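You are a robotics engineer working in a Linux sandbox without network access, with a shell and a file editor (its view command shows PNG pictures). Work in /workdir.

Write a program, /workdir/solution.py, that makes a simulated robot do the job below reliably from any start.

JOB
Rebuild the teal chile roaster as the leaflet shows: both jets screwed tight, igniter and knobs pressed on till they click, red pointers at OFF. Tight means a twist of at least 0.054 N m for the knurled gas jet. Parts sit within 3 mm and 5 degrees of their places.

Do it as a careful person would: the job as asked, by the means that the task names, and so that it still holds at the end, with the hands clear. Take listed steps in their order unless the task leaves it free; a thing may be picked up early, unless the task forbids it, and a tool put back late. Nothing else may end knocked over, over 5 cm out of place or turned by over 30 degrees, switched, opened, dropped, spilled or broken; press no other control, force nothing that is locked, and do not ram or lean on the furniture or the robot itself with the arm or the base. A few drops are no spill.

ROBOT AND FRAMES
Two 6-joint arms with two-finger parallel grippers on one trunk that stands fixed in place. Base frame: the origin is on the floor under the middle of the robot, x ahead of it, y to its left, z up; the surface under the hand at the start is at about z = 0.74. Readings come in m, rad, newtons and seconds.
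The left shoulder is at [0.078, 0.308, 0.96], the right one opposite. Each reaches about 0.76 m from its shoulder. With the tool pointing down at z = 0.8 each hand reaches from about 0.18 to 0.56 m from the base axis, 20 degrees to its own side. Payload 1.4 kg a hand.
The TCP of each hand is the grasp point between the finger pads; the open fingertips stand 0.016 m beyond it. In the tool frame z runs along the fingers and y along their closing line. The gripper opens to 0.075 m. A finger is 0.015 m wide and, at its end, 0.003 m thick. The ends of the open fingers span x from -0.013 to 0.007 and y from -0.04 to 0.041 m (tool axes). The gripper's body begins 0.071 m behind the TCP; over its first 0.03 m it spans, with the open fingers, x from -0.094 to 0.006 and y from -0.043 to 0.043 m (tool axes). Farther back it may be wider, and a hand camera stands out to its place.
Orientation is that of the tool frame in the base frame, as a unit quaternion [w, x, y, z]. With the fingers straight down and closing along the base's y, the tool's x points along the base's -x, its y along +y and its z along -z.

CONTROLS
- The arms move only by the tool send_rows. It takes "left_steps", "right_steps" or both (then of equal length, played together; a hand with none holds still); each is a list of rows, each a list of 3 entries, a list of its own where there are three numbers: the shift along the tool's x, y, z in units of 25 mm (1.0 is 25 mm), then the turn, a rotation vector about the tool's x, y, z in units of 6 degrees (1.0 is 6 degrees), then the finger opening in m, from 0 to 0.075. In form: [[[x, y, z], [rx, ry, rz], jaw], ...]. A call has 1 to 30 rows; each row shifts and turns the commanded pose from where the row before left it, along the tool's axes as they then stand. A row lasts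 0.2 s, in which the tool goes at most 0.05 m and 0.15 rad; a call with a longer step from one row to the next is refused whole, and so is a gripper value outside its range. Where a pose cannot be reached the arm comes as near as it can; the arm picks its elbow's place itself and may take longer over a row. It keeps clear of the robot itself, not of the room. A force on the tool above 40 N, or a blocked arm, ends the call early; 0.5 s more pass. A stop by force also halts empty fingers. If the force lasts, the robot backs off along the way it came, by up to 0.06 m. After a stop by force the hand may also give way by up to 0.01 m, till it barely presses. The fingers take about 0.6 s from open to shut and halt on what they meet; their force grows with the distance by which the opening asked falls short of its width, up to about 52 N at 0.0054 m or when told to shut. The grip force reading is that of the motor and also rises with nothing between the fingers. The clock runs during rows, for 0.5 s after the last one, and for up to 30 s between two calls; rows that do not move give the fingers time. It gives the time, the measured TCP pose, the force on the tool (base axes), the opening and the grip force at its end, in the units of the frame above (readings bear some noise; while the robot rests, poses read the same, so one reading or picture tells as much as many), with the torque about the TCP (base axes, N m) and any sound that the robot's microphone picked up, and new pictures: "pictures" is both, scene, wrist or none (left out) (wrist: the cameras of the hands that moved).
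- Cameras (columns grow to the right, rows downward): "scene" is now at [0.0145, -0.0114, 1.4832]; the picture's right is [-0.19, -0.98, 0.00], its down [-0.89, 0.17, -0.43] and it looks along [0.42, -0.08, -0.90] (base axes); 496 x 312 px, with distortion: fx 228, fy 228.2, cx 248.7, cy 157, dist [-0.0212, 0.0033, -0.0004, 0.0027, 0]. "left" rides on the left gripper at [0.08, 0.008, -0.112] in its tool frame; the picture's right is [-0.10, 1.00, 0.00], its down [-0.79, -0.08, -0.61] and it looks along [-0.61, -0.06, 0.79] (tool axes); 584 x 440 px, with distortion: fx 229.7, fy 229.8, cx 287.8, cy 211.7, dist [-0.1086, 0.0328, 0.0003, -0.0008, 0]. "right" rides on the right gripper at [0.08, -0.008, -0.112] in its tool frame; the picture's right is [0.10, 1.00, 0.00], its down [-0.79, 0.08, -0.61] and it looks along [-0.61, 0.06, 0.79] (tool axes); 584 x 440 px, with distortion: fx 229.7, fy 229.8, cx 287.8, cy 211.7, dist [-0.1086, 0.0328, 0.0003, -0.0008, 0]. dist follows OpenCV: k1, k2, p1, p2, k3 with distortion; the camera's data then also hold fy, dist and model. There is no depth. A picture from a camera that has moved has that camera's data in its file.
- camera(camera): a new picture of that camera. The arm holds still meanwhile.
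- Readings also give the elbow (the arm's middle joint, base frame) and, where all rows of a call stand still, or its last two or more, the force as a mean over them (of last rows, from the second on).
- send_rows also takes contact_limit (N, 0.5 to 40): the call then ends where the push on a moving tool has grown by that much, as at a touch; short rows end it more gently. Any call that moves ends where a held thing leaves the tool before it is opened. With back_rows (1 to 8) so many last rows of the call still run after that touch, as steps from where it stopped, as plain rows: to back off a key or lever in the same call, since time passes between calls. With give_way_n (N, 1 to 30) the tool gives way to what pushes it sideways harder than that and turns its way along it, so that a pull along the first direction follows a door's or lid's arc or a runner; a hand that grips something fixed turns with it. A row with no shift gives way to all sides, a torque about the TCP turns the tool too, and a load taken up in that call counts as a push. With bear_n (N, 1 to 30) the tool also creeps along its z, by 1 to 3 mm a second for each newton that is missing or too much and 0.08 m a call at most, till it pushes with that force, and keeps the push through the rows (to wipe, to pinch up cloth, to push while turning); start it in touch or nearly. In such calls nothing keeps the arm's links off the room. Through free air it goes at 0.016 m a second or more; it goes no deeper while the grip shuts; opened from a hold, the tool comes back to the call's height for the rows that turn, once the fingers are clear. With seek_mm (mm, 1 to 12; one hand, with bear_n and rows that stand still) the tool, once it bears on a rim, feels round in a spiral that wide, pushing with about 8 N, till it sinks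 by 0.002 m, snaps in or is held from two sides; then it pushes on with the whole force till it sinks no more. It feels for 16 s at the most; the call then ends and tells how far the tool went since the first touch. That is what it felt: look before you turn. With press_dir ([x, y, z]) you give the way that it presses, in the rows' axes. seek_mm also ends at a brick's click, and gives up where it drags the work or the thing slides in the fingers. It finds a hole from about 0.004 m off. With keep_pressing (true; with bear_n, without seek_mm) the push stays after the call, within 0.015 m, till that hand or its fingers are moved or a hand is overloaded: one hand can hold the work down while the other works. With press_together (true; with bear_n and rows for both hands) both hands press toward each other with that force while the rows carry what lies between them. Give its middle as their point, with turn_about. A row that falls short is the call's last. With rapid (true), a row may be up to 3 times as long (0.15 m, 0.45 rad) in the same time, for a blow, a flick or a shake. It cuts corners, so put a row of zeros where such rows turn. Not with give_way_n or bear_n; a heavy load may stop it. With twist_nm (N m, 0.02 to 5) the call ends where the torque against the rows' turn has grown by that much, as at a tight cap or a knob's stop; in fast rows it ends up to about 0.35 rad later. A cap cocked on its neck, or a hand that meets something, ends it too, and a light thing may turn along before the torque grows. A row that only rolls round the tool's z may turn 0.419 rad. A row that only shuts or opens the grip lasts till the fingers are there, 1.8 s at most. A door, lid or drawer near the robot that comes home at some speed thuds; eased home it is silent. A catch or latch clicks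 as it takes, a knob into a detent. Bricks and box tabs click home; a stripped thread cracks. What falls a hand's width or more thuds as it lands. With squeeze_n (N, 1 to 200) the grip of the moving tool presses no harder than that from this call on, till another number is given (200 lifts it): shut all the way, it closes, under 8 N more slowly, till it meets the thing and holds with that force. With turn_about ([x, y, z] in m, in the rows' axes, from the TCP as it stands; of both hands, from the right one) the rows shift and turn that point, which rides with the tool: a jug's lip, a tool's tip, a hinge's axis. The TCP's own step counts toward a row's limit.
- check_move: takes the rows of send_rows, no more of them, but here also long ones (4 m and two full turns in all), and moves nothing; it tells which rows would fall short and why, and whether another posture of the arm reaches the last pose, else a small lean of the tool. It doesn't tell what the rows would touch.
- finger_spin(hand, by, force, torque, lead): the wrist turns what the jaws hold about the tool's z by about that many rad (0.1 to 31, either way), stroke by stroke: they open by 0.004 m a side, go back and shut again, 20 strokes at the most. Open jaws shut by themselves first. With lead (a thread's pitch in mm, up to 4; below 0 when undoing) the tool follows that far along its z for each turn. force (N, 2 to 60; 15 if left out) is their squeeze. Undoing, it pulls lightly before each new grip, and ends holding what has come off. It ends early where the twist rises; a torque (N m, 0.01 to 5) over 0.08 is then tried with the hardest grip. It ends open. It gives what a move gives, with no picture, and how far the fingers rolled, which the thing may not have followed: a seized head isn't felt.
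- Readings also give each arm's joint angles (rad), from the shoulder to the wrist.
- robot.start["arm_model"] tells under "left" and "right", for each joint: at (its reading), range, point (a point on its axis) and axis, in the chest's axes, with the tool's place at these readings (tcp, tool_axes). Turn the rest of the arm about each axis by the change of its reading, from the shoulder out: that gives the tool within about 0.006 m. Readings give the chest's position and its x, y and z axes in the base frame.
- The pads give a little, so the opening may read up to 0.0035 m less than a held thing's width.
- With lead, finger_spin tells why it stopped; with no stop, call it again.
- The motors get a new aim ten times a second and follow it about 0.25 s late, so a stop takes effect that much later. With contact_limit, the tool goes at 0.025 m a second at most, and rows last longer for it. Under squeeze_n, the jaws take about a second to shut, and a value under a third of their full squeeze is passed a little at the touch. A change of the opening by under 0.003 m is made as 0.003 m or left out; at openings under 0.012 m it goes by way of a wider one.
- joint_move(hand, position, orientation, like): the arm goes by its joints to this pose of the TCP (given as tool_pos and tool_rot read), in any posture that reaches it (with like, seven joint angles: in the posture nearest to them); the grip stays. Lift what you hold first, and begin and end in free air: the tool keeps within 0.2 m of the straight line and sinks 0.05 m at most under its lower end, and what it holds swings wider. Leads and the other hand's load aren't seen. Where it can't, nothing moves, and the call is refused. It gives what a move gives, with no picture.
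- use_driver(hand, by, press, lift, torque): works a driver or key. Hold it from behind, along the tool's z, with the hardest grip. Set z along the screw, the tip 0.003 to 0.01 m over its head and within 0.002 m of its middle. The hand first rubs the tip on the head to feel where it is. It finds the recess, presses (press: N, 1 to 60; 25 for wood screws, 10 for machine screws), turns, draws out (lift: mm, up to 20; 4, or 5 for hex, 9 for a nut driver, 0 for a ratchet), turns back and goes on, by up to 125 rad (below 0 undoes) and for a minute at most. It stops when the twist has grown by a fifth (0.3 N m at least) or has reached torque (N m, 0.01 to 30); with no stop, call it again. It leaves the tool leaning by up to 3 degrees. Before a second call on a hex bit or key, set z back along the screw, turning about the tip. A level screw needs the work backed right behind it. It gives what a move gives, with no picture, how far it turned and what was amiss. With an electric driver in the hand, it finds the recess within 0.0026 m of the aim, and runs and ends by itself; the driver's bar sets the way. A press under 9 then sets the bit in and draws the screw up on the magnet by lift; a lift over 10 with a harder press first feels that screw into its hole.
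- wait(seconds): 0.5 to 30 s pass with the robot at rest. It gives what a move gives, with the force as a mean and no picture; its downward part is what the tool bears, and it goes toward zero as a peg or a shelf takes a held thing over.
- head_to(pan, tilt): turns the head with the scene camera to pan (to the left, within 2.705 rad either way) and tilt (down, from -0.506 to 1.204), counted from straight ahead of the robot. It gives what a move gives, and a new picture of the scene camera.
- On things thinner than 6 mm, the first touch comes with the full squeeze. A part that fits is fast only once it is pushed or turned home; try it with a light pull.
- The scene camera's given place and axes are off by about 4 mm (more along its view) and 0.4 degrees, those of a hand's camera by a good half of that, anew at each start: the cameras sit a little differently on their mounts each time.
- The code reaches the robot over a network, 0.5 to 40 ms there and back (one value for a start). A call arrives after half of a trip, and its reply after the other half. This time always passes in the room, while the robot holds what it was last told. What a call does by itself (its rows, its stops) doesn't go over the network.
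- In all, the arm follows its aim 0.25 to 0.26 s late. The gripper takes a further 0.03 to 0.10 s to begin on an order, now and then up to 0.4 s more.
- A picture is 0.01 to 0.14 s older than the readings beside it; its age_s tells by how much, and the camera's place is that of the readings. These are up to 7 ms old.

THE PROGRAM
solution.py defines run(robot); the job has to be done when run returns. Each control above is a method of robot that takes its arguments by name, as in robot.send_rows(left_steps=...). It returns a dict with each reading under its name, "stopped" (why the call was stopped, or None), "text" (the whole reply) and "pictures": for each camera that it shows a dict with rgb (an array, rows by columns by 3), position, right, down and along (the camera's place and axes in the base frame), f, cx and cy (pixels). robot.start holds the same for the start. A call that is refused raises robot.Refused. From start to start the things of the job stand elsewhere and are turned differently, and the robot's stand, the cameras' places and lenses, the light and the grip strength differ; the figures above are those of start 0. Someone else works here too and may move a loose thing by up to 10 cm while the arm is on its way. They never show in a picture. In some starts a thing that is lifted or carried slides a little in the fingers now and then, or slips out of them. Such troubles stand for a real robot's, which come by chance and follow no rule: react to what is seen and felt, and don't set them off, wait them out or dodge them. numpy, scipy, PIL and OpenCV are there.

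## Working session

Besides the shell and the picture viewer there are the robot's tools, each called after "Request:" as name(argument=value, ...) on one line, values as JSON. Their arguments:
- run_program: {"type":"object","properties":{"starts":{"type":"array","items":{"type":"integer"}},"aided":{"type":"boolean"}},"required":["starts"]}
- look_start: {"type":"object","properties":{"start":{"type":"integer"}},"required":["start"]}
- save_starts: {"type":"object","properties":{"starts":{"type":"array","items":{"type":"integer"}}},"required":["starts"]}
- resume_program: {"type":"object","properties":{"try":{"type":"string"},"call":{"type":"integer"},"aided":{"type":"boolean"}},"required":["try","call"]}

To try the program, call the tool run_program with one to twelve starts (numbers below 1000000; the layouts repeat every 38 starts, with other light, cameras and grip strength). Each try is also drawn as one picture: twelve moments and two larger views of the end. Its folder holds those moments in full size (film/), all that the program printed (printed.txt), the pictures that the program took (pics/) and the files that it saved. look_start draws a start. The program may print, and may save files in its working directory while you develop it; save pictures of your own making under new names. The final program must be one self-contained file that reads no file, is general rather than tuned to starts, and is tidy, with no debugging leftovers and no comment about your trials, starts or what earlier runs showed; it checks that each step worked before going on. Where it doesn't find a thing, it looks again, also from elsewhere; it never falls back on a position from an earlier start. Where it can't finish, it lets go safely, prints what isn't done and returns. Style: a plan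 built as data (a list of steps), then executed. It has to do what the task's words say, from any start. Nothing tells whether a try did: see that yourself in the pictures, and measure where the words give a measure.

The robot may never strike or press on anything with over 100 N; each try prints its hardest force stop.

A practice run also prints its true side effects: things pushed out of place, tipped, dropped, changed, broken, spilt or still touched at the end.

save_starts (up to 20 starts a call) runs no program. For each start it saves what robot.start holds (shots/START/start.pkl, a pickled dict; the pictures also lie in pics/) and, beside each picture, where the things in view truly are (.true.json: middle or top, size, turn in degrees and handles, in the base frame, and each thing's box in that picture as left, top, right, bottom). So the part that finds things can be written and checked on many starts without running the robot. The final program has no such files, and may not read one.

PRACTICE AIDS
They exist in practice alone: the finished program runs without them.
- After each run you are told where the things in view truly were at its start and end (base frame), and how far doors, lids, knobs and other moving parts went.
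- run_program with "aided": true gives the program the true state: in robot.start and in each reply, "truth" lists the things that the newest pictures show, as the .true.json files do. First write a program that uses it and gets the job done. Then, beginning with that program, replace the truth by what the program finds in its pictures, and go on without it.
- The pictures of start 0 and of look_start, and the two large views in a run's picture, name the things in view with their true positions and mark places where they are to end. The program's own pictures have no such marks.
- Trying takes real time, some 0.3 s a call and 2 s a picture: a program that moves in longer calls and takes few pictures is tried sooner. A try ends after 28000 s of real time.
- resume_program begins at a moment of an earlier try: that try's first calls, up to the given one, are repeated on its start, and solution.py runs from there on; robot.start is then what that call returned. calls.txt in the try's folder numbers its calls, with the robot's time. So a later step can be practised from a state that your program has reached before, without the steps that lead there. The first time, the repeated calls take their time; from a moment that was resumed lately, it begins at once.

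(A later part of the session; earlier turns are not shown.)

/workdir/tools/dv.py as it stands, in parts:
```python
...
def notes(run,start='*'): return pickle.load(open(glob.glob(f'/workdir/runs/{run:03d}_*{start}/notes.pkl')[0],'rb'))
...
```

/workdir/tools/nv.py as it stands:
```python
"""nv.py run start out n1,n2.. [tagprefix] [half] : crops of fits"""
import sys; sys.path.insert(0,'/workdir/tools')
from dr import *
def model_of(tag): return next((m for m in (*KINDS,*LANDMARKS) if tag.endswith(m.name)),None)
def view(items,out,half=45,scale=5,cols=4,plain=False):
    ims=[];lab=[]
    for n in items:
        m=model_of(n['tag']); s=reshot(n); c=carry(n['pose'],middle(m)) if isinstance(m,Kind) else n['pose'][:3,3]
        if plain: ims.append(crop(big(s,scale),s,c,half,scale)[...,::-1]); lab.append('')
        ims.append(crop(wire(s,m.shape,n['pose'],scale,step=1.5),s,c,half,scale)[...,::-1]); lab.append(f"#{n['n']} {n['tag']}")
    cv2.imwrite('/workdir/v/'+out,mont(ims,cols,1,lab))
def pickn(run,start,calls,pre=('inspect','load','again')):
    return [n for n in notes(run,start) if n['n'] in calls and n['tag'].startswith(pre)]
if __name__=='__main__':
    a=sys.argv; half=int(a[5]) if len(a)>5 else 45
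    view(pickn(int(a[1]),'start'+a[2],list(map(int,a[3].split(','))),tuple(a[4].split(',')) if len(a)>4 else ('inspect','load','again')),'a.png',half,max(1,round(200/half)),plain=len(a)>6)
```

```bash
cd /workdir; cat src/54_parts.py src/52_models.py
```

```text
# --------------------------------------------------------------- the parts
# A part's frame has its origin under its middle, as it sits on the roaster.

ROUND = 15    # a round part is taken to look the same after every turn of so many degrees
LEANS = range(-20, 56, 5)
CLEAR = {BLACK: 0.3, RED: 0.1, WOOD: 0.22}    # the contrast at which a mark is taken to be seen


@dataclass(eq=False)
class Grip:
    poses: np.ndarray    # of the hand, in the part's frame
    width: float
    opening: int
    squeeze: int = 200
    risk: float = 0.0    # what it costs on top, if the hold is poor
    spare: int = 0       # so much wider the fingers open to let go
    backoff: float = 0.0    # so far the fingers come and go along their length, if the part overhangs them

    def fits(self, width):
        return abs(width - self.width) < 3.5

    def way_out(self, grasp, height):
        """The poses through which the open hand leaves a grasp, up to that height."""
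        back = grasp @ at(0, 0, -self.backoff)
        return [back, drawn_back(back, max(0, height - (back - grasp)[2, 3]))]


def pinches(point, yaws=(0,), leans=LEANS):
    return np.array([pinch(point, yaw, lean) for yaw in yaws for lean in leans])


def table_pinches(rest, places, yaws, leans, gap=1.7):
    """Grasps on a part that lies so, with the fingertips just off the table."""
    return inv(rest) @ np.vstack([pinches((x, y, gap), yaws, leans) for x, y in places])


def all_round(*points):
    """Grasps that close along y at these points of a part, from any side."""
    return np.array([frame(point) @ hand_pose((0, 0, 0), yaw, lean) @ inv(PADS)
                     for point in points for yaw in (0, 180) for lean in range(0, 360, 10)])


def plate(corners):
    """A black piece that stands in the x-z plane."""
    return Hull(BLACK, [(x, y, z) for x, z in corners for y in (-3.65, 3.65)])


def lying(radius, middle):
    return at(-middle, 0, radius) @ ALONG_X


def headings(rest, period, step):
    """The distinct attitudes of a part that rests so and, upright, has this symmetry."""
    return [at(0, 0, 0, yaw) @ rest for yaw in range(0, period if abs(rest[2, 2]) > 0.9 else 360, step)]


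@dataclass(eq=False)
class Kind(Model):
    name: str
    shape: list
    grips: list
    lift: float                 # so far above its seat, it is clear of it
    count: int = 1
    weight: float = 0.0         # N
    symmetry: int = ROUND
    marks: int = 0              # so many of its last solids tell how it is turned
    play: float = 2.0           # so far off its seat, it still goes in
    rim: float = 5.0            # so far above its seat it rests if it does not
    steady: bool = False        # whether it stays put if it is let go up there
    aside: float = 0.0          # so far beside its seat, it stands out against what is behind it
    enough: float = 1.2         # how much outline and colour together prove it to be there
    rests: tuple = (np.eye(4),)    # the ways in which it lies on flat ground
    homes: tuple = ()           # its places in the stand
    spare_turns: tuple = ()     # turns at which a seat can hold it between two grasps
    slab: Slab = None           # its flat body, if it may come to lie in any way

    def __post_init__(self):
        super().__init__(self.name, self.shape)
        self.turns = np.array([at(0, 0, 0, yaw) for yaw in range(0, 360, self.symmetry)])
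        self.surface = points_on(self.shape, 6)
        self.radius = int(norm(self.surface[:, :2]).max())
        self.lean = 2.5 + 150 / norm(self.surface).max()    # so aslant it may seem on its seat

    def best_turn(self, shot, pose):
        """The pose turned about the part's own axis to where its marks stand out, and whether they do."""
        poses = pose @ np.array([at(0, 0, 0, yaw) for yaw in np.arange(-0.5, 0.5, 1 / 180) * self.symmetry])
        contrast = np.zeros(len(poses))
        for mark in self.shape[len(self.shape) - self.marks:]:
            inside, around = (shot.sample(shot.bands, shot.project(carry(poses, points)))[..., mark.colour]
                              for points in (mark.core(), halo(mark)))
            contrast += np.maximum(0, inside.mean(1) - np.percentile(around, 80, axis=1)) / CLEAR[mark.colour]
        return (poses[contrast.argmax()], True) if contrast.max() > 1 else (pose, not self.marks)

    def rest_like(self, pose):
        """The way of lying that this pose comes close to, if any."""
        return next((rest for rest in self.rests if rest[2, :3] @ pose[2, :3] > 0.87), None)

    def in_view(self, shot, pose, pixels=0):
        """Whether a picture shows most of the part, and at least so large."""
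        points = carry(pose, self.surface)
        return (norm(pose[:3, 3] - shot.eye) < 420 and np.ptp(shot.project(points), axis=0).max() > pixels
                and shot.sees(points, self.shape).mean() > 0.62)


@dataclass(eq=False)
class Part:
    kind: Kind
    pose: np.ndarray
    doubtful: bool = False    # whether it may lie in another way than one picture suggested
    misses: int = 0           # how often the fingers have failed to close on it

    def doubt(self):
        self.doubtful = self.kind in (JET, IGNITER) or self.kind.slab is not None


UPRIGHT, ROLLED, FALLEN = np.eye(4), lying(7.3, 6), lying(6, 19)
PROPPED, NOSED = (at(0, 0, z) @ frame(w=(0, tilt, 0)) @ at(0, 0, -7.7) for z, tilt in ((10.5, 0.8), (7.5, 2.48)))
OVERTURNED, END_FOR_END = (frame((0, 0, height), (0, np.pi, 0)) for height in (12.6, 39))
FLAT = [at(0, 38 * sign, 3.65) @ frame(w=(sign * np.pi / 2, 0, 0)) for sign in (1, -1)]
JET = Kind(
    "gas jet", [Tube(BRASS, 7.6, 0, 11.8), cone(BRASS, (7.4, 11.8), (2, 15.4)), Tube(BLACK, 3, -0.1, 0)],
    [Grip(pinches((0, 0, 3.5)), 13.7, 25, 25), Grip(pinches((0, 0, 7.5)), 13.7, 25, 25, risk=15),
     Grip(table_pinches(ROLLED, [(0, 0)], (0, 180), range(-30, 56, 5), 3.5), 13.7, 25, 25, risk=20)],
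    lift=9, count=2, play=1.5, enough=1.1, rests=[UPRIGHT, ROLLED, NOSED],
    homes=[at(x, 110, 22) for x in (-23, 23)])
IGNITER = Kind(
    "igniter", [Tube(WHITE, 6.3, 10, 29), Tube(WHITE, 2.9, 29, 31.5), Tube(BRASS, 2.7, 0, 10)],
    [Grip(table_pinches(FALLEN, [(-3, y) for y in (-2, 0, 2)], (75, 90, 105, 255, 270, 285), (0, 20, 40)),
          31.5, 42, 25),
     Grip(table_pinches(FALLEN, [(x, 0) for x in (-5, 0, 6)], (0, 180), range(-30, 56, 5)), 10.6, 19, 40, spare=6),
     Grip(pinches((0, 0, 14), leans=range(-45, 56, 5)), 10.6, 26, 40)],
    lift=12, play=1.5, rim=7, aside=24, rests=[UPRIGHT, FALLEN], homes=[at(0, 60, 13)])
BURNER = Kind(
    "burner body", [Tube(METAL, 56.6, 18, 24), Tube(METAL, 49.9, 0, 18), Tube(METAL, 35, 24, 28, 31),
                    Tube(METAL, 14.5, 24, 37), Tube(METAL, 9.5, 37, 43),
                    *(Tube(BLACK, 3.1, 24, 24.3, pose=at(0, y, 0)) for y in (22, -22))],
    [Grip(pinches((0, 0, 26), range(0, 180, 10)), 28.6, 44),
     Grip(pinches((0, 0, 38.5), range(0, 180, 10), range(60, 80, 4)), 18.5, 36)],
    lift=20, weight=2.3, symmetry=180, marks=2, steady=True)
LARGE_RING = Kind(
    "large flame ring", [Tube(BRASS, 56.6, -0.5, 13.5, 37.2)],
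    [Grip(pinches((0, 46.6, 5.5), (0, 180)), 19.2, 34),
     Grip(pinches((0, 46.6, 9), (0, 180), (53, 54.5, 56, 57.5)), 19.2, 34, risk=20)],
    lift=10, weight=4.0, steady=True)
LARGE_COVER = Kind(
    "large flame cover", [Tube(BLACK, 60, 7.6, 9.8, 30), Tube(BLACK, 35, 0, 7.6, 32)],
    [Grip(pinches((0, 45, 3), (0, 180)), 30.2, 44)], lift=10, weight=2.5, steady=True)
HOOP, DISC = Tube(BRASS, 19.1, 0.4, 15.1, 12.3), Tube(BLACK, 22, 8, 12.6)
SMALL_RING = Kind(
    "small flame ring", [HOOP],
    [Grip(pinches((0, 0, 4)), 35.8, 46), Grip(all_round((0, 0, 7.7)), 35.8, 46, risk=30)],
    lift=12, weight=0.8, rim=6, steady=True, slab=Slab.of(HOOP))
SMALL_COVER = Kind(
    "small flame cover", [DISC, Tube(BLACK, 9.5, 0, 8)],
    [Grip(pinches((0, 0, 3)), 42.6, 56),
     Grip(np.vstack([all_round((0, 0, 10)), table_pinches(OVERTURNED, [(0, 0)], (0, 180), range(-30, 61, 5))]),
          42.6, 56, risk=30)],
    lift=11, weight=0.8, rim=6, steady=True, aside=85, slab=Slab.of(DISC))
PROFILE = [(-11.5, 0), (11.5, 0), (11.5, 48), (20.5, 58), (50, 64), (50, 69.5), (-4, 69.5), (-4, 77), (-11.5, 77)]
SUPPORT = Kind(
    "pan support", [plate([(-11.5, 0), (11.5, 0), (11.5, 69.5), (-11.5, 69.5)]),
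                    plate([(11.5, 48), (20.5, 58), (20.5, 69.5), (11.5, 69.5)]),
                    plate([(20.5, 58), (50, 64), (50, 69.5), (20.5, 69.5)]),
                    plate([(-11.5, 69.5), (-4, 69.5), (-4, 77), (-11.5, 77)])],
    [Grip(pinches((0, 0, 24), (0, 180), range(-30, 46, 5)), 7.6, 24),
     Grip(np.vstack([table_pinches(rest, [(0, 0)], (90, 270), range(-30, 56, 5)) for rest in FLAT]),
          23, 36, risk=20, backoff=18),
     Grip(all_round((0, 0, 10), (0, 0, 34), (3, 0, 58)), 7.6, 24, risk=30)],
    lift=20, count=4, weight=0.6, symmetry=360, play=1.8, rim=16, rests=FLAT,
    slab=Slab(BLACK, frame(w=(np.pi / 2, 0, 0)), 7.3, outline(np.pad(PROFILE, ((0, 0), (0, 1))), 6),
              np.array([(0, 6, 0), (0, 24, 0), (0, 42, 0), (-3, 62, 0), (16, 63, 0), (38, 66, 0)]),
              np.array([(0, 0, 6), (-3, 0, 62), (38, 0, 66)])),
    homes=[at(0, y, 6) for y in (11, -29, -69, -109)], spare_turns=(0, 180))
KNOB = Kind(
    "gas knob", [Tube(WHITE, 19.8, 0, 13.5), box(WHITE, (-17.7, 17.7), (-5.5, 5.5), (13.5, 27.5)),
                 box(RED, (2.5, 15.5), (-1.5, 1.5), (27.5, 27.8))],
    [Grip(pinches((0, 0, 4), range(0, 360, 15)), 38.6, 54), Grip(pinches((0, 0, 16), (0, 180)), 10.9, 28)],
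    lift=18, count=2, weight=0.3, symmetry=360, marks=1, rim=14)
HANDLE_PLACE = at(141.3, 0, 26.2)
HANDLE = Model("handle", [Tube(WOOD, 9.7, -28, 28, pose=ALONG_X), Tube(WOOD, 7, -30.7, 30.7, pose=ALONG_X)])
SCREEN = Kind(
    "roasting screen", [Tube(METAL, 101.6, 2.5, 4.1, 93.5), Tube(METAL, 99, 0.8, 6, 96.6),
                        Tube(WOOD, 9.7, -29, 29, pose=HANDLE_PLACE @ ALONG_X)],
    # Its handle is pinched from end to end, so that it cannot swing down between the pads.
    [Grip(np.array([HANDLE_PLACE @ hand_pose((0, 0, 0), yaw, lean) @ at(-10.5, 0, -5)
                    for yaw in (90, 270) for lean in range(-10, 56, 5)]), 61.4, 75)],
    lift=9, weight=2.3, symmetry=360, marks=1, enough=1.42, spare_turns=(90, 180, 270))
RIM = Model("rim", SCREEN.shape[:2])
KINDS = (SCREEN, LARGE_COVER, LARGE_RING, BURNER, SUPPORT, SMALL_COVER, KNOB, SMALL_RING, IGNITER, JET)


# ------------------------------------------------- finding things in pictures

def halo(solid, attitude=np.eye(4)):
    """Points around a solid, where its colour should have ended."""
    points = carry(attitude, solid.points(5))
    low, size = points.min(0), np.ptp(points, axis=0)
    rim = outline(shadow(points) * (1, 1, 0), size.max() / 6)
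    margin = 3 + 0.3 * size[2] + 0.05 * size[:2].min()
    return rim[:, :3] + margin * np.cross(rim[:, 3:], (0, 0, 1)) + (0, 0, low[2] + size[2] / 2)


class Model:
    """A shape to look for. Its first solid is the one that tells most."""

    swell = 0.5    # pixels

    def __init__(self, name, shape):
        self.name, self.shape = name, shape
        self.cores = {}
        for colour in dict.fromkeys(solid.colour for solid in shape):
            points = np.vstack([solid.core() for solid in shape if solid.colour == colour])
            self.cores[colour] = np.random.default_rng(0).permutation(points)[:60]

    def measure(self, shot, pose, reach):
        """Points on the outline, and how far and how clearly the picture shows it beside them."""
        eye, own, others = carry(inv(pose), shot.eye), [(self.shape, pose)], shot.others(self.shape)
        step = 2.5 * norm(eye) / shot.focal[0]
        edges = carry_edges(pose, np.vstack([solid.edges(eye, step) for solid in self.shape]))
        edges = edges[shot.sees(edges[:, :3], self.shape, pose, slack=0.2)]
        if len(edges) < 6:
            raise Unseen(f"the {self.name} is out of view")
        pixels, normals = edge_normals(shot, edges)
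        left, right = (cast(own, shot.eye, shot.rays(pixels + k * normals))[1] for k in (1, -1))
        outward, inside = normals * np.where(left < right, -1, 1)[:, None], np.minimum(left, right)
        behind = cast(own + others, shot.eye, shot.rays(pixels + 2 * outward))[1]
        keep = (left != right) & ~((inside == BLACK) & np.isin(behind, (BLACK, FINGER)))
        if keep.sum() < 6:
            raise Unseen(f"the {self.name} is hidden")
        edges, pixels, outward, inside, behind = (a[keep] for a in (edges, pixels, outward, inside, behind))
        profile = edge_profiles(shot, shot.bands, pixels, outward, reach)
        rise = profile[:, 5:-1] - profile[:, 1:-5]
        response = np.where(behind < inside, 1, -1)[:, None] * rise[np.arange(len(edges)), :,
                                                                     np.minimum(inside, behind)]
        return edges[:, :3], pixels, outward, *best_peaks(response + 0.3 * abs(rise[..., BLACK]), reach)

    def likeness(self, shot, attitude, places=np.zeros((1, 3))):
        """How well the colours in a picture suit this attitude at each of many places."""
        def share(colour, points):
            like, seen = shot.likeness_at(colour, places[:, None] + points)
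            return like.sum(1) / np.maximum(seen.sum(1), 0.6 * len(points))

        first, *others = (share(colour, carry(attitude, points))
                          for colour, points in self.cores.items())
        return first + 0.3 * sum(others) - share(self.shape[0].colour, halo(self.shape[0], attitude))

    def guesses(self, shot, attitudes, places, count):
        """The likeliest poses among these attitudes at these places."""
        colour, poses, scores = self.shape[0].colour, [], []
        for attitude in attitudes:
            probes = places[:, None] + carry(attitude, self.cores[colour][:8])
            likely = places[shot.likeness_at(colour, probes)[0].mean(1) > 0.25]
            if len(likely):
                scores.append(self.likeness(shot, attitude, likely))
                poses.append(attitude + np.pad(likely[..., None], ((0, 0), (0, 1), (3, 0))))
        if not poses:
            return []
        scores, poses = np.concatenate(scores), np.concatenate(poses)
        apart = 4 + 0.15 * np.ptp(self.cores[colour], axis=0).max()
        return [poses[k] for k in best_apart(poses[:, :3, 3], scores, apart, count) if scores[k] > 0.4]


@dataclass(eq=False)
class Slab:
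    """The flat body of a part, by whose outline it is found however it lies."""

    colour: int
    place: np.ndarray    # of its middle plane, in the part's frame
    thickness: float
    rim: np.ndarray      # its edges in that plane
    spots: np.ndarray    # points inside them
    marks: np.ndarray    # points in the part's frame that tell its poses apart

    @classmethod
    def of(cls, tube):
        return cls(tube.colour, at(0, 0, (tube.z0 + tube.z1) / 2), tube.z1 - tube.z0, circle((0, 0, 0), tube.outer, 4),
                   circle((0, 0, 0), 0.75 * tube.outer, 20)[:, :3], np.array([(0, 0, -20), (0, 0, 35)]))

    def coloured(self, shots, points):
        """How well each row of points has the slab's colour."""
        return np.mean([like + 0.6 * (1 - seen) for like, seen in
                        (shot.likeness_at(self.colour, points) for shot in shots)], (0, 2))

    def outlined(self, shot, poses, blur):
        """How much of the slab's outline a picture shows, for each of many poses."""
        slopes = np.dstack(np.gradient(3 * shot.bands[..., self.colour])[::-1])
        beside = cv2.dilate(shot.likeness[self.colour], np.ones((5, 5))) * shot.unhidden
        slopes = cv2.GaussianBlur(slopes * (beside / np.maximum(norm(slopes), 0.15))[..., None], (0, 0), blur)
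        slopes /= np.maximum(norm(slopes), 1.2 / blur)[..., None]
        # Where a side is in view, the outline is the far edge of it.
        eye = carry(inv(poses), shot.eye[None])
        face, side = np.sign(eye[..., 2]), np.sign(np.cross(eye - self.rim[:, :3], self.rim[:, 3:])[..., 2])
        points = self.rim[:, :3] - (face * side)[..., None] * (0, 0, self.thickness / 2)
        pixels = shot.project(carry(poses, points))
        along = shot.project(carry(poses, points + self.rim[:, 3:])) - pixels
        slopes, along = shot.sample(slopes, pixels), along / norm(along).max(1)[:, None, None]
        across = face * (slopes[..., 0] * along[..., 1] - slopes[..., 1] * along[..., 0])
        return np.maximum(0, across - 0.7 * abs((slopes * along).sum(-1))).mean(1)

    def merits(self, shots, poses, blur=1.5):
        """How well each of many poses of the part suits these pictures."""
        poses = poses @ self.place
        return (np.mean([self.outlined(shot, poses, blur) for shot in shots], 0)
                + 0.3 * self.coloured(shots, carry(poses, self.spots)))

    def guesses(self, shots, point):
        """Poses of the part at any slant around a point. Random ones are sifted and varied, round by round."""
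        rng, spots = np.random.default_rng(0), carry(self.place, self.spots)
        places = point + rng.uniform((-65, -65, -25), (65, 65, 50), (60000, 3))
        places = places[np.argsort(rng.normal(self.coloured(shots, places[:, None]), 0.03))[-1500:]]
        poses = moved(np.eye(4), spots[2], rng.choice(places, 150000) - spots[2], rng.normal(0, 9, (150000, 3)))
        poses = poses[np.argsort(self.coloured(shots, carry(poses, spots)))[-15000:]]
        for size in np.geomspace(1, 0.15, 10):
            marks, merits = carry(poses, self.marks).reshape(len(poses), -1), self.merits(shots, poses, 1 + 3 * size)
            best = poses[best_apart(marks, merits, 12, int(20 + 280 * size ** 2))]
            steps = rng.normal(0, size, (30 * len(best), 6))
            poses = np.vstack([best, moved(best.repeat(30, 0), spots.mean(0), 3 * steps[:, :3], 0.15 * steps[:, 3:])])
        return best[:8]


class Landmark(Model):
    """A wooden thing that lies on the table and helps to calibrate the arms."""

    level = TABLE

    def candidates(self, shot, guess, reach, step, turns, count):
        places = grid(guess[:2, 3], reach, step).reshape(-1, 3) + (0, 0, TABLE)
        return self.guesses(shot, [at(0, 0, 0, yaw_of(guess) + a) for a in turns], places, count)


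BOARD_TOP = 6.0
BOARD = Landmark("board", [box(WOOD, (-150, 150), (-137.5, 137.5), (0, BOARD_TOP))])
STAND = Landmark("stand", [box(WOOD, (-42.5, 42.5), (-135, 135), (0, 22))])
# Other people's things lie to the left of the board: low ones first, then tall ones.
KEEP_OUT = [box(WOOD, (-190, 250), (141, 400), (0, 45)), box(WOOD, (-190, 250), (177, 400), (0, 195))]
```

```bash
cd /workdir; python tools/lg.py 056 96 1 | cut -c1-170 | tail -60
```

```text
#195 poised (-2.0 -1.0 20.4 | 0.0 -0.0 -0.0) [-1.6 -1.5] w7.5 bend 1.39
#201 lowered (-1.9 -1.4 0.8 | -0.1 -0.2 -0.0) 0.85 w7.5 bend 1.43
#207 inspect pan support s0.97 n86 | err [-1.3 1.7 -0.1] rel [ 0.7 2.6 -0.1] true [57.8 56.7 0.5] tilt 0 dyaw -0.5
#210 inspect pan support s0.90 n66 | err [-0.8 0.7 -1.9] rel [ 1. 1.5 -1.9] true [57.8 56.7 0.5] tilt 0 dyaw -0.7
#210 confirm [-0. 0.1 -2.6] 0.89 0.17
#210 verdict True True [-0.5 -1.5 -0.5] 0
#210 ===== do_step put in the front left pan support real 570 cpu 23
#210 route 32.49 right (490.3 -359.6 746.0 | yaw 0.2 tilt 0.0) (488.5 -359.6 787.1 | yaw 0.2 tilt 15.0)
#214 again pan support s0.99 n173 | err [-6.4 -4.4 0.6] tilt 0 dyaw 0.3
#218 gripped 7.50 7.60 (-0.3 0.7 -1.3 | -0.1 0.1 0.1)
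#219 station 28.38 False (296.2 -15.8 801.0 | yaw 51.2 tilt 0.0)
#220 INJECTED pan support (483.8 -358.5 810.3 | yaw 2.9 tilt 14.3) -> [305. -24.7 870.3]
#222 TROUBLE the right arm stopped: the held thing left the tool (injected)
#228 missing pan support truly [329. 10. 809.] -18.0 82
#228 missing gas knob truly [507. 233. 760.] -65.0 0
#228 missing small flame ring truly [592. 230. 753.] -90.0 0
#237 study pan support (395.6 -7.2 768.8 | yaw 87.0 tilt 63.9) 0.79 | err [ 31.1 -5. -19.1] rel [ 33.1 -8.6 -19.1] true [-39.8 -49.2 -29.5] tilt 82 dyaw -75.0
#241 missing pan support truly [329. 10. 809.] -18.0 82
#241 missing gas knob truly [507. 233. 760.] -65.0 0
#241 missing small flame ring truly [592. 230. 753.] -90.0 0
#248 ** send_rows left hand out of reach, approached as far as the arm can: row 10 (row 10: the arm would meet the robot's body; short by 0.009 m and 0.105 rad)
#251 study pan support (190.1 14.3 754.7 | yaw 96.6 tilt 58.6) 0.74 | err [-147.1 -17.9 -18.4] rel [-146.1 -2.1 -18.4] true [-39.8 -49.2 -29.5] tilt 82 dyaw -65.4
#254 missing pan support truly [329. 10. 809.] -18.0 82
#254 missing gas knob truly [507. 233. 760.] -65.0 0
#254 missing small flame ring truly [592. 230. 753.] -90.0 0
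#263 study pan support (493.6 -23.0 750.8 | yaw 3.7 tilt 63.7) 0.63 | err [139.2 -25.4 -24.3] rel [138.9 -40.7 -24.3] true [-39.8 -49.2 -29.5] tilt 82 dyaw 21.7
#267 missing pan support truly [329. 10. 809.] -18.0 82
#267 missing gas knob truly [507. 233. 760.] -65.0 0
#267 missing small flame ring truly [592. 230. 753.] -90.0 0
#276 study pan support (148.9 -224.6 796.3 | yaw -35.7 tilt 63.9) 0.54 | err [-145.7 -237.7 -38.4] rel [-168.4 -220.8 -38.4] true [-39.8 -49.2 -29.5] tilt 82 dyaw -17.7
#280 missing pan support truly [329. 10. 809.] -18.0 82
#280 missing gas knob truly [507. 233. 760.] -65.0 0
#280 missing small flame ring truly [592. 230. 753.] -90.0 0
#280 again gas knob s0.59 n57 | err [ 0. 3.3 -0. ] tilt 0 dyaw 0.1
#289 study pan support (175.2 58.0 743.8 | yaw -90.4 tilt 18.5) 0.65 | err [-156. 17.7 -34.7] rel [-151.1 34.5 -34.7] true [-39.8 -49.2 -29.5] tilt 82 dyaw -72.4
#293 missing pan support truly [329. 10. 809.] -18.0 82
#293 missing gas knob truly [507. 233. 760.] -65.0 0
#293 missing small flame ring truly [592. 230. 753.] -90.0 0
#293 again pan support s1.00 n76 | err [-2.7 -5. 0.3] tilt 0 dyaw -0.5
#293 again igniter s0.72 n36 | err [-2.4 -3.2 -0. ] tilt 90
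#293 again roasting screen s0.91 n480 | err [-0.6 -5.1 -0.2] tilt 0 dyaw -1.3
#293 route 28.76 right (491.8 -320.5 746.0 | yaw 0.3 tilt 0.0) (491.1 -320.5 786.9 | yaw 0.3 tilt 10.0)
#296 again pan support s0.98 n147 | err [-5.1 -4.7 0.6] tilt 0 dyaw 0.0
#302 gripped 7.50 7.60 (0.1 -0.3 0.7 | 0.2 0.1 0.0)
#303 station 27.26 False (297.3 -16.2 801.0 | yaw 51.2 tilt 0.0)
#313 load pan support s0.76 n52 (-1.5 -0.0 1.8 | 0.0 1.5 0.0) | err [-1.2 -0.3 -0.6] rel [ 1.1 -0.3 -0.6] true [-57.8 -56. 24.5] tilt 1 dyaw -0.0
#317 poised (-0.3 0.1 20.0 | 0.1 0.0 0.2) [0. 0.] w7.5 bend 1.45
#323 lowered (0.5 -0.4 0.2 | -0.2 0.1 0.0) 0.22 w7.5 bend 1.48
#326 route 0.00 left (297.9 -16.8 801.0 | yaw 51.3 tilt 0.0) (298.9 -15.6 841.0 | yaw 0.0 tilt 0.0)
#330 again pan support s0.77 n171 | err [-0.8 -0.5 0.5] rel [ 1.7 -1. 0.5] true [-57.9 -57. 0.5] tilt 0 dyaw -1.7
#334 gripped 7.50 7.60 (-0.2 0.2 0.9 | 0.0 0.1 -0.3)
#344 load pan support s0.98 n52 (2.5 0.0 -2.9 | -0.0 0.7 0.0) | err [-1.6 1.6 1.1] rel [-0.2 1.3 1.1] true [-57.8 58.8 30.5] tilt 1 dyaw -0.8
#346 poised (0.0 -0.0 19.7 | 0.1 -0.1 -0.2) [0. 0.] w7.5 bend 1.68
#352 lowered (0.1 -1.5 1.1 | -0.6 -0.2 0.0) 1.05 w7.5 bend 1.72
#358 inspect pan support s0.72 n87 | err [-1.5 1.2 1. ] rel [-0.3 0.9 1. ] true [-56.9 57.7 0.5] tilt 0 dyaw 0.7
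#361 inspect pan support s0.90 n87 | err [-1.7 0.9 -0.4] rel [-0.7 0.7 -0.4] true [-56.9 57.7 0.5] tilt 0 dyaw -0.8
#361 confirm [ 0.3 0.1 -0.8] 0.50 -0.07
#361 verdict True True [ 1.3 -0.5 -0.5] 0
#361 ===== stand_back real 935 cpu 68
#362 end real 938 cpu 68
```

```bash
cd /workdir; python tools/lg.py 056 84 1 | cut -c1-150 | head -120
```

```text
##### 056_start84
#0 ===== get_bearings real 0 cpu 0
#2 overview roaster (638.0 55.2 798.6 | yaw -0.0 tilt 0.3) s0.57 n453 | err (-644.7 -50.0 0.0 | 0.0 0.0 0.0)
#2 overview board (599.0 348.6 740.0 | yaw -0.0 tilt 0.2) s0.83 n165 
#2 overview stand (489.2 -238.0 739.9 | yaw 0.3 tilt 0.1) s0.97 n89 
#4 fingers (320.6 300.6 909.9 | yaw -62.3 tilt 0.3) s0.83 n96 [ 1.1 -1. -1. ] 
#10 fingers (319.3 -301.8 908.7 | yaw -59.5 tilt 0.4) s1.00 n96 [ 0.5 1.3 -1.6] 
#13 ===== bring_roaster real 32 cpu 3
#23 gripped 17.90 18.80 (-0.7 -0.1 -0.5 | -0.2 0.2 -0.0)
#33 drag (457.5 53.9 819.4 | yaw -45.0 tilt 36.6) (5.1 0.8 1.6 | -0.4 -0.4 0.7) 17.00 6.00 17.70
#45 gripped 17.70 18.80 (-0.4 0.5 0.6 | -0.1 -0.1 -0.1)
#49 ** send_rows stopped in row 4 (left hand): the arm was blocked; the commanded pose is now the measured one
#55 drag (358.2 53.3 821.9 | yaw -48.0 tilt 18.8) (2.9 -0.4 2.5 | -0.7 -0.2 -0.9) 17.00 8.00 17.70
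#67 gripped 17.70 18.80 (-0.1 0.3 1.2 | -0.0 -0.2 0.1)
#78 ** send_rows left hand out of reach, approached as far as the arm can: row 2 (row 2: the arm would meet the robot's body; short by 0.004 m and 0.0
#81 ** send_rows left hand out of reach, approached as far as the arm can: row 2 (row 2: the arm would meet the robot's body; short by 0.003 m and 0.0
#83 ** send_rows left hand out of reach, approached as far as the arm can: row 12 (row 12: the arm would meet the robot's body; short by 0.004 m and 0
#84 drag (281.9 50.1 820.5 | yaw -21.7 tilt 3.4) (23.0 -3.1 1.8 | -1.9 -2.6 -0.5) 17.00 6.00 17.70
#88 ===== survey_parts real 198 cpu 4
#95 again pan support s0.86 n81 | err [-4.3 -3.6 0.7] tilt 0 dyaw 0.6
#95 again pan support s0.80 n80 | err [-4.3 -4.1 0.2] tilt 0 dyaw 0.9
#95 again pan support s0.79 n64 | err [-4.2 -3.9 0.5] tilt 0 dyaw 2.4
#102 again large flame cover s0.69 n240 | err [-5.8 4.4 0.8] tilt 0
#102 again large flame ring s0.84 n93 | err [-3.8 5.2 -1.6] tilt 0
#102 again small flame cover s1.00 n52 | err [-5.4 4.6 -0.1] tilt 0
#102 again gas knob s0.75 n60 | err [-5.5 4. 0. ] tilt 0 dyaw -0.9
#102 again gas knob s0.74 n77 | err [-4.7 3.2 0.7] tilt 12 dyaw 2.7
#102 ===== do_step put in the back left pan support real 243 cpu 17
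#102 route 31.84 right (490.4 -319.6 746.0 | yaw 2.4 tilt 0.0) (489.7 -319.6 786.9 | yaw 2.4 tilt 10.0)
#106 again pan support s0.96 n136 | err [-4.2 -1.6 0.3] tilt 0 dyaw 0.8
#111 gripped 7.40 7.60 (-1.7 -0.0 -1.4 | -0.0 0.1 0.1)
#112 station 27.23 False (297.7 -23.2 801.0 | yaw 52.7 tilt 0.0)
#122 load pan support s0.84 n56 (-1.9 -0.0 -0.3 | 0.0 2.9 0.0) | err [-4.9 1. 1. ] rel [-0.7 -0.4 1. ] true [-60. -57.8 26.5] tilt 1 dyaw 0.4
#126 poised (0.4 -0.4 20.0 | -0.1 0.1 -0.0) [0. 0.] w7.4 bend 1.51
#133 lowered (1.4 -0.4 2.7 | 0.1 -0.0 0.2) 2.67 w7.4 bend 1.54
#136 route 0.00 left (299.2 -23.3 801.0 | yaw 52.9 tilt 0.0) (300.1 -22.1 841.0 | yaw 0.0 tilt 0.0)
#140 again pan support s0.98 n99 | err [-5.1 0.5 0.5] rel [-0.9 -1.3 0.5] true [-56.9 -57.1 0.5] tilt 0 dyaw 0.2
#145 gripped 7.40 7.60 (0.6 -0.2 -1.0 | -0.1 -0.0 0.1)
#154 load pan support s0.82 n28 (-2.8 -0.0 -2.8 | 0.0 0.4 -0.0) | err [-7.3 -0. 1.7] rel [-2. -2.7 1.7] true [56.3 60.9 29.5] tilt 0 dyaw 0.5
#155 poised (-0.1 0.4 19.9 | 0.0 -0.0 -0.2) [0. 0.] w7.4 bend 1.41
#159 lowered (1.0 -0.2 16.9 | 0.1 -0.1 0.1) 16.87 w7.4 bend 1.41
#164 poised (-2.2 -1.6 20.3 | 0.1 -0.1 -0.1) [-1.4 -1.6] w7.4 bend 1.41
#168 lowered (0.0 -1.2 17.0 | -0.1 -0.3 0.0) 16.97 w7.4 bend 1.41
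#173 poised (3.3 1.7 21.0 | 0.1 -0.2 0.0) [1.4 1.6] w7.4 bend 1.40
#177 lowered (1.5 1.9 16.6 | 0.2 -0.1 0.1) 16.57 w7.4 bend 1.41
#182 poised (0.2 -3.2 21.4 | -0.1 -0.1 -0.2) [ 0.6 -2. ] w7.4 bend 1.39
#186 lowered (1.7 -1.7 16.8 | -0.1 -0.7 0.0) 16.78 w7.4 bend 1.41
#190 poised (-0.7 2.0 19.3 | 0.0 -0.0 -0.1) [-0.6 2. ] w7.4 bend 1.42
#194 lowered (1.0 2.6 17.0 | -0.4 -0.6 0.2) 16.98 w7.4 bend 1.43
#199 poised (-0.8 0.8 20.1 | 0.0 -0.0 0.1) [-2.1 0.4] w7.4 bend 1.41
#203 lowered (-0.9 1.2 16.8 | -0.1 -0.4 -0.1) 16.78 w7.4 bend 1.43
#208 poised (2.3 0.0 19.8 | 0.0 0.1 -0.1) [ 2.1 -0.4] w7.4 bend 1.39
#212 lowered (3.7 -1.8 16.8 | -0.1 -0.3 0.2) 16.76 w7.4 bend 1.40
#221 load pan support s0.83 n23 (3.4 0.0 0.3 | -0.0 2.3 -0.0) | err [-5.5 0.4 0.2] rel [ 0.1 -2.7 0.2] true [59.4 61.6 26.5] tilt 0 dyaw 0.5
#223 poised (-0.0 0.5 20.6 | -0.1 0.1 -0.1) [0. 0.] w7.4 bend 1.40
#230 lowered (-0.1 -0.6 1.0 | -0.3 0.4 -0.3) 1.04 w7.4 bend 1.43
#236 inspect pan support s0.95 n86 | err [-4.9 3.7 0.2] rel [1.1 0.6 0.2] true [58.1 58.7 0.5] tilt 0 dyaw 0.7
#239 inspect pan support s1.00 n67 | err [-4.6 2.6 -1.4] rel [ 1.1 -0.4 -1.4] true [58.1 58.7 0.5] tilt 0 dyaw 0.7
#239 confirm [ 0.5 0.4 -1.9] 0.61 0.23
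#239 verdict True True [-0.2 0.5 -0.5] 0
#239 ===== do_step put in the front left pan support real 657 cpu 25
#239 route 31.37 right (490.6 -280.2 746.0 | yaw 0.7 tilt 0.0) (491.0 -280.2 786.5 | yaw 0.7 tilt 5.0)
#243 again pan support s1.00 n135 | err [-4.9 -1. 0.5] tilt 0 dyaw 0.2
#247 gripped 7.40 7.60 (0.8 -0.2 -0.2 | -0.1 -0.1 0.0)
#256 load pan support s0.88 n24 (-2.0 0.0 0.3 | 0.0 0.0 -0.0) | err [-6. 1.9 2. ] rel [-0.3 0.2 2. ] true [-59.3 55. 21.5] tilt 1 dyaw 0.3
#259 poised (-0.1 -0.2 20.0 | 0.0 0.0 -0.0) [0. 0.] w7.4 bend 0.71
#267 lowered (1.1 0.0 1.4 | 0.1 0.1 0.1) 1.44 w7.4 bend 0.76
#273 inspect pan support s0.96 n95 | err [-6.5 2.1 0.7] rel [-0.7 0.6 0.7] true [-56.9 57.7 0.5] tilt 0 dyaw -0.1
#276 inspect pan support s0.95 n82 | err [-6.7 1.9 -0.2] rel [-0.8 0.4 -0.2] true [-56.9 57.7 0.5] tilt 0 dyaw 0.0
#276 confirm [ 0.4 -0.1 -0.6] 0.27 -0.37
#276 verdict True True [ 1.3 -0.5 -0.5] 0
#276 ===== stand_back real 717 cpu 27
#277 end real 720 cpu 27
```

```bash
cd /workdir/tools; cat > /tmp/v1.py <<'E'
from nv import *
N=notes('056','start96')
print([(n['n'],n['tag']) for n in N if n['n']>=228 and n['n']<=260 and n['tag'].startswith(('search','study'))])
sel=[n for n in N if n['tag']=='search' and 228<=n['n']<=254]+[n for n in N if n['tag'].startswith('study') and n['n']==237]
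ims=[cv2.imdecode(n['jpg'],1) for n in sel][:6]
while len(ims)%3: ims.append(0*ims[0])
im=np.vstack([np.hstack(ims[i:i+3]) for i in range(0,len(ims),3)])
cv2.imwrite('/workdir/v/a.png',im[...,::-1])
E
PYTHONPATH=$PYTHONPATH:/workdir/tools python /tmp/v1.py
```

```text
Traceback (most recent call last):
  File "/tmp/v1.py", line 2, in <module>
    N=notes('056','start96')
  File "/workdir/tools/dv.py", line 63, in notes
    def notes(run,start='*'): return pickle.load(open(glob.glob(f'/workdir/runs/{run:03d}_*{start}/notes.pkl')[0],'rb'))
                                                                                ^^^^^^^^^
ValueError: Unknown format code 'd' for object of type 'str'
```

View /workdir/v/a.png

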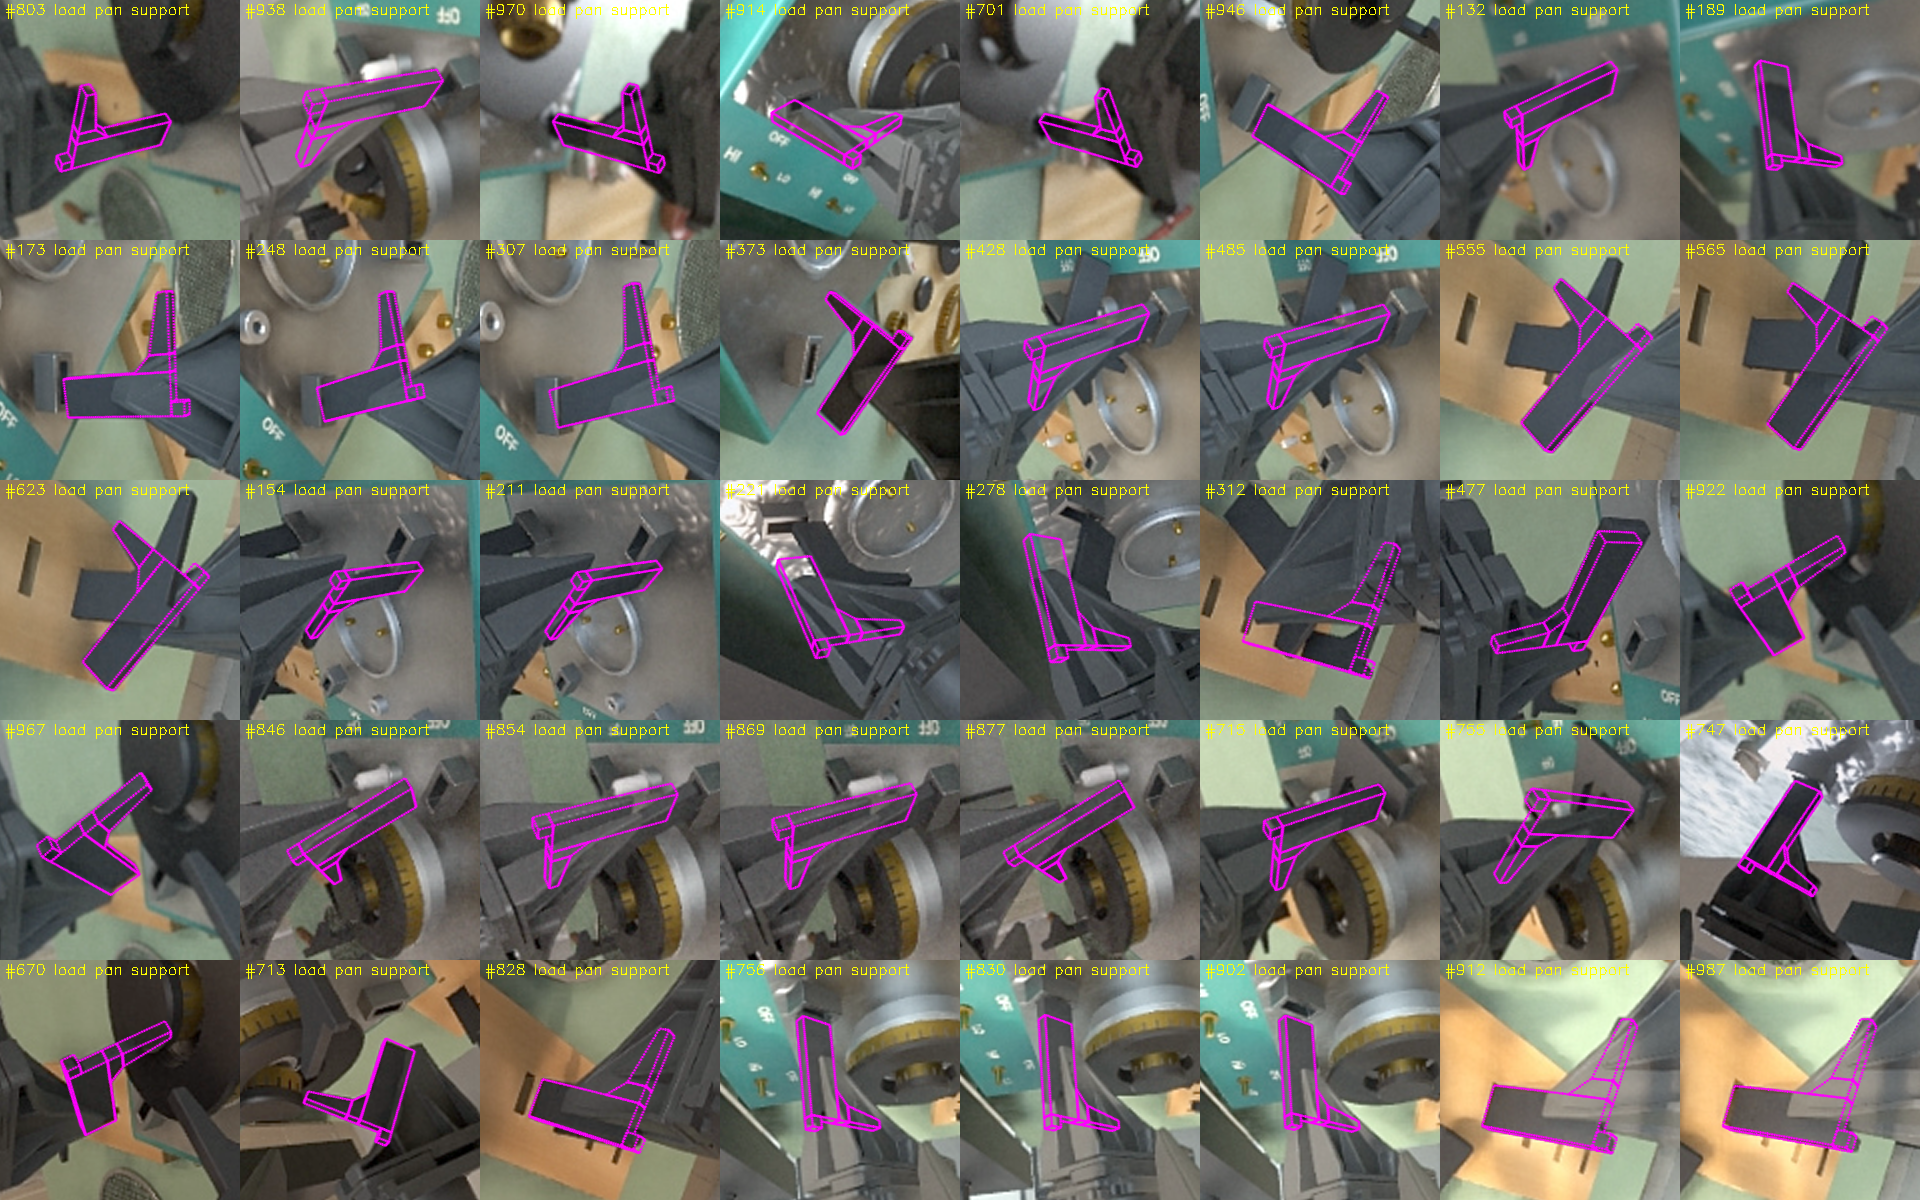

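```bash
cd /workdir/tools; sed -i "s/notes('056'/notes(56/" /tmp/v1.py; PYTHONPATH=$PYTHONPATH:/workdir/tools python /tmp/v1.py; cat ../src/40_vision.py
```

```text
[(228, 'search'), (237, 'study pan support'), (237, 'study pan support'), (237, 'study pan support'), (241, 'search'), (251, 'study pan support'), (251, 'study pan support'), (251, 'study pan support'), (254, 'search')]
# ------------------------------------------------------------------ vision

# Colours of solids. Where two meet, the edge is told by the first of them.
RED, BRASS, WHITE, BLACK, METAL, TEAL, WOOD, FINGER, NOTHING = range(9)
TABLE_GREEN = np.array([106, 128, 110], np.float32)


def ramp(x, low, high):
    return np.clip((x - low) / (high - low), 0, 1)


def camera_pose(picture):
    T = frame(1000 * np.array(picture["position"]))
    axes = np.transpose([picture["right"], picture["down"], picture["along"]])
    T[:3, :3] = Rotation.from_matrix(axes).as_matrix()
    return T


class Shot:
    """A picture, its camera's pose, and the known bodies that may hide things in it."""

    def __init__(self, picture, pose, bodies=()):
        self.rgb, self.pose, self.bodies = picture["rgb"], pose, list(bodies)
        self.focal = np.array([picture["f"], picture.get("fy", picture["f"])])
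        self.centre = np.array([picture["cx"], picture["cy"]])
        self.dist = np.array(picture.get("dist", np.zeros(5)), float)
        self.bands, self.likeness = colour_maps(self.rgb)
        self.landmarks = []    # those that were made out in it

    @property
    def eye(self):
        return self.pose[:3, 3]

    def project(self, points):
        Y = (np.asarray(points, float) - self.eye) @ self.pose[:3, :3]
        depth = np.maximum(Y[..., 2], 0.3 * norm(Y))
        x, y = Y[..., 0] / depth, Y[..., 1] / depth
        r2 = x * x + y * y
        k1, k2, p1, p2, k3 = self.dist
        gain = 1 + r2 * (k1 + r2 * (k2 + r2 * k3))
        u = x * gain + 2 * p1 * x * y + p2 * (r2 + 2 * x * x)
        v = y * gain + 2 * p2 * x * y + p1 * (r2 + 2 * y * y)
        return np.stack([u, v], -1) * self.focal + self.centre

    def rays(self, pixels):
        flat = ((np.asarray(pixels, float) - self.centre) / self.focal).reshape(-1, 1, 2)
        flat = cv2.undistortPoints(flat, np.eye(3), self.dist)[:, 0]
        rays = np.c_[flat, np.ones(len(flat))] @ self.pose[:3, :3].T
        return rays / norm(rays)[:, None]

    def inside(self, pixels, border=3):
        size = np.array(self.rgb.shape[1::-1])
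        return ((pixels >= border) & (pixels < size - border)).all(-1)

    def sample(self, image, pixels):
        """Values of an image at a two-dimensional array of pixel positions."""
        return np.concatenate([cv2.remap(image, np.float32(pixels[k:k + 30000]), None, cv2.INTER_LINEAR,
                                         borderMode=cv2.BORDER_REPLICATE)
                               for k in range(0, len(pixels), 30000)])

    def others(self, shape):
        return [body for body in self.bodies if body[0][0] is not shape[0]]

    def sees(self, points, shape, pose=None, slack=1.0):
        """Which points on a shape lie in the picture, unhidden. Given its pose, it hides some itself."""
        bodies = self.others(shape) + ([] if pose is None else [(shape, pose)])
        rays = points - self.eye
        depth, _ = cast(bodies, self.eye, rays / norm(rays)[:, None])
        return self.inside(self.project(points)) & (depth > norm(rays) - slack)

    @cached_property
    def unhidden(self):
        """An image that is 1 where the hands are out of the way."""
        pixels = np.mgrid[2:self.rgb.shape[1]:4, 2:self.rgb.shape[0]:4].T
        _, colour = cast([body for body in self.bodies if body[0][0].colour == FINGER], self.eye, self.rays(pixels))
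        free = cv2.erode(np.float32(colour != FINGER).reshape(pixels.shape[:2]), np.ones((3, 3)))
        return cv2.resize(free, self.rgb.shape[1::-1])

    def blank(self, bodies):
        """Take the colours of known bodies out, so that nothing else is found in them."""
        for shape, pose in bodies:
            for solid in shape:
                rim = cv2.convexHull(np.int32(self.project(carry(pose, solid.points(10))).round()))
                cv2.fillConvexPoly(self.likeness[solid.colour], rim, 0)
                cv2.polylines(self.likeness[solid.colour], [rim], True, 0, 4)

    def likeness_at(self, colour, points):
        """How like a colour a two-dimensional array of points looks, and which are in view."""
        pixels = self.project(points)
        seen = self.sample(self.unhidden, pixels) * self.inside(pixels)
        return self.sample(self.likeness[colour], pixels) * seen, seen


def colour_maps(rgb):
    """For each colour, a band in which it stands out and each pixel's likeness to it."""
    rgb = cv2.GaussianBlur(rgb.astype(np.float32), (0, 0), 0.7)
    r, g, b = cv2.split(rgb)
    table = rgb[(g > 1.1 * r) & (g < 1.5 * r) & (g > 1.02 * b)]
    r, g, b = cv2.split(rgb * TABLE_GREEN / np.median([*table[::20], *[TABLE_GREEN] * 50], 0))
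    level = (r + g + b) / 3 + 12
    red, yellow = (r - g) / level, (r + 0.5 * g - 1.5 * b) / (1.5 * level)
    teal, light, pale = (g + b - 2 * r) / (2 * level), np.log(level / 127), np.log((b + 12) / 122)
    tint = np.hypot(2 * red, yellow)
    bands = {RED: red / 2, BRASS: yellow, WHITE: pale, BLACK: -light, METAL: -tint,
             TEAL: teal, WOOD: red}
    grey = ramp(red, -0.125, -0.07) * ramp(tint, 0.42, 0.28)
    likeness = {RED: ramp(red, 0.3, 0.6), BRASS: ramp(yellow, 0.52, 0.68),
                WHITE: grey * ramp(tint, 0.33, 0.22) * ramp(light, -0.5, -0.1),
                BLACK: grey * ramp(light, -0.3, -0.6),
                METAL: grey * ramp(light, -0.9, -0.5), TEAL: ramp(teal, 0.35, 0.55),
                WOOD: ramp(red, 0.03, 0.12)}
    return np.dstack([bands[colour] for colour in range(FINGER)]), likeness


def edge_normals(shot, edges):
    """Pixel positions of edge points, and unit vectors toward the edges' left."""
    pixels = shot.project(edges[:, :3])
    along = shot.project(edges[:, :3] + 0.1 * edges[:, 3:6]) - pixels
    along /= norm(along)[:, None] + 1e-12
    return pixels, np.c_[along[:, 1], -along[:, 0]]


def edge_profiles(shot, image, pixels, normals, reach):
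    """The image across each edge point, in half pixels, smoothed along the edge."""
    steps = np.arange(-reach - 2, reach + 2.01, 0.5)
    across = pixels[:, None] + steps[:, None] * normals[:, None]
    along = 0.8 * np.c_[-normals[:, 1], normals[:, 0]][:, None]
    return sum(shot.sample(image, across + k * along) for k in (-1, 0, 1)) / 3


def best_peaks(response, reach):
    """Offset in pixels and weight of the best peak near the middle of each row."""
    steps = 0.5 * (np.arange(response.shape[1]) - (response.shape[1] - 1) / 2)
    middle = response[:, 1:-1]
    peaks = (middle >= response[:, :-2]) & (middle > response[:, 2:])
    merit = np.where(peaks, middle * np.exp(-(steps[1:-1] / reach) ** 2), 0)
    rows, best = np.arange(len(response)), merit.argmax(1) + 1
    before, peak, after = (response[rows, best + k] for k in (-1, 0, 1))
    found = merit.max(1) > 0
    offset = steps[best] + 0.25 * (before - after) / np.minimum(before - 2 * peak + after, -1e-9)
    return np.where(found, offset, 0), np.where(found, ramp(peak, 0, 0.15) ** 2, 0)


@dataclass
class Fit:
    pose: np.ndarray
    score: float           # the share of the model's edges that were found in place
    count: int             # how many of its edge points were in view
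    information: np.ndarray


def fit_edges(shot, model, guess, spread, reaches, start=None):
    """Move a model from a guess, or from another start, until its edges lie on the picture's.

    spread is the covariance of the guess, and reaches are the distances in
    pixels over which edges are looked for, round by round. Blur may swell or
    shrink the whole outline a little, which is fitted along with the pose."""
    pose, prior = guess if start is None else start, block_diag(inv(spread), model.swell ** -2)
    for reach in reaches:
        try:
            points, pixels, normals, offset, weight = model.measure(shot, pose, reach)
        except Unseen:
            return Fit(guess, 0.0, 0, 0 * spread)
        shifts = np.stack([((shot.project(points + 0.1 * e) - pixels) * normals).sum(1) / 0.1
                           for e in np.eye(3)], 1)
        J = np.c_[shifts, np.cross(points - pose[:3, 3], shifts), np.ones(len(points))]
        step, pull = np.zeros(7), prior @ np.r_[twist(pose, guess), 0]
        for k in range(6):
            scale = max(0.6, 0.6 * reach * 0.7 ** k)
            robust = weight / (1 + ((offset - J @ step) / scale) ** 2) ** 2
            information = J.T @ (J * robust[:, None])
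            step = np.linalg.solve(information + prior, J.T @ (robust * offset) - pull)
        pose = nudge(pose, step[:6])
    score = weight[abs(offset - J @ step) < 1].sum() / max(20, len(weight))
    information -= np.outer(information[6], information[6]) / (information + prior)[6, 6]
    return Fit(pose, score, len(weight), information[:6, :6])


def fit_views(shots, model, guess, spread):
    """The pose near a guess that suits several pictures together, and the fit to each of them."""
    fits = [fit_edges(shot, model, guess, spread, (6, 4, 2, 2)) for shot in shots]
    pull = sum((fit.information + inv(spread)) @ twist(fit.pose, guess) for fit in fits)
    return nudge(guess, inv(sum(fit.information for fit in fits) + inv(spread)) @ pull), fits


def spread(shift, height, tilt, turn):
    """Covariance of a pose from its deviations in mm and degrees."""
    return np.diag(np.r_[shift, shift, height, np.radians([tilt, tilt, turn])] ** 2)


def grid(centre, reach, step):
    """Points at height zero, in rows along x and columns along y."""
    xs, ys = (np.arange(-r, r + 1e-6, s) for r, s in np.broadcast(np.broadcast_to(reach, 2), step))
    return np.dstack(np.meshgrid(centre[0] + xs, centre[1] + ys, 0.0, indexing="ij"))


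def best_apart(places, scores, apart, count):
    """Indices of the best scores whose places lie apart from each other."""
    scores, chosen = scores.copy(), []
    while len(chosen) < count and scores.max(initial=-np.inf) > -np.inf:
        chosen.append(scores.argmax())
        scores[norm(places - places[chosen[-1]]) < apart] = -np.inf
    return chosen
```

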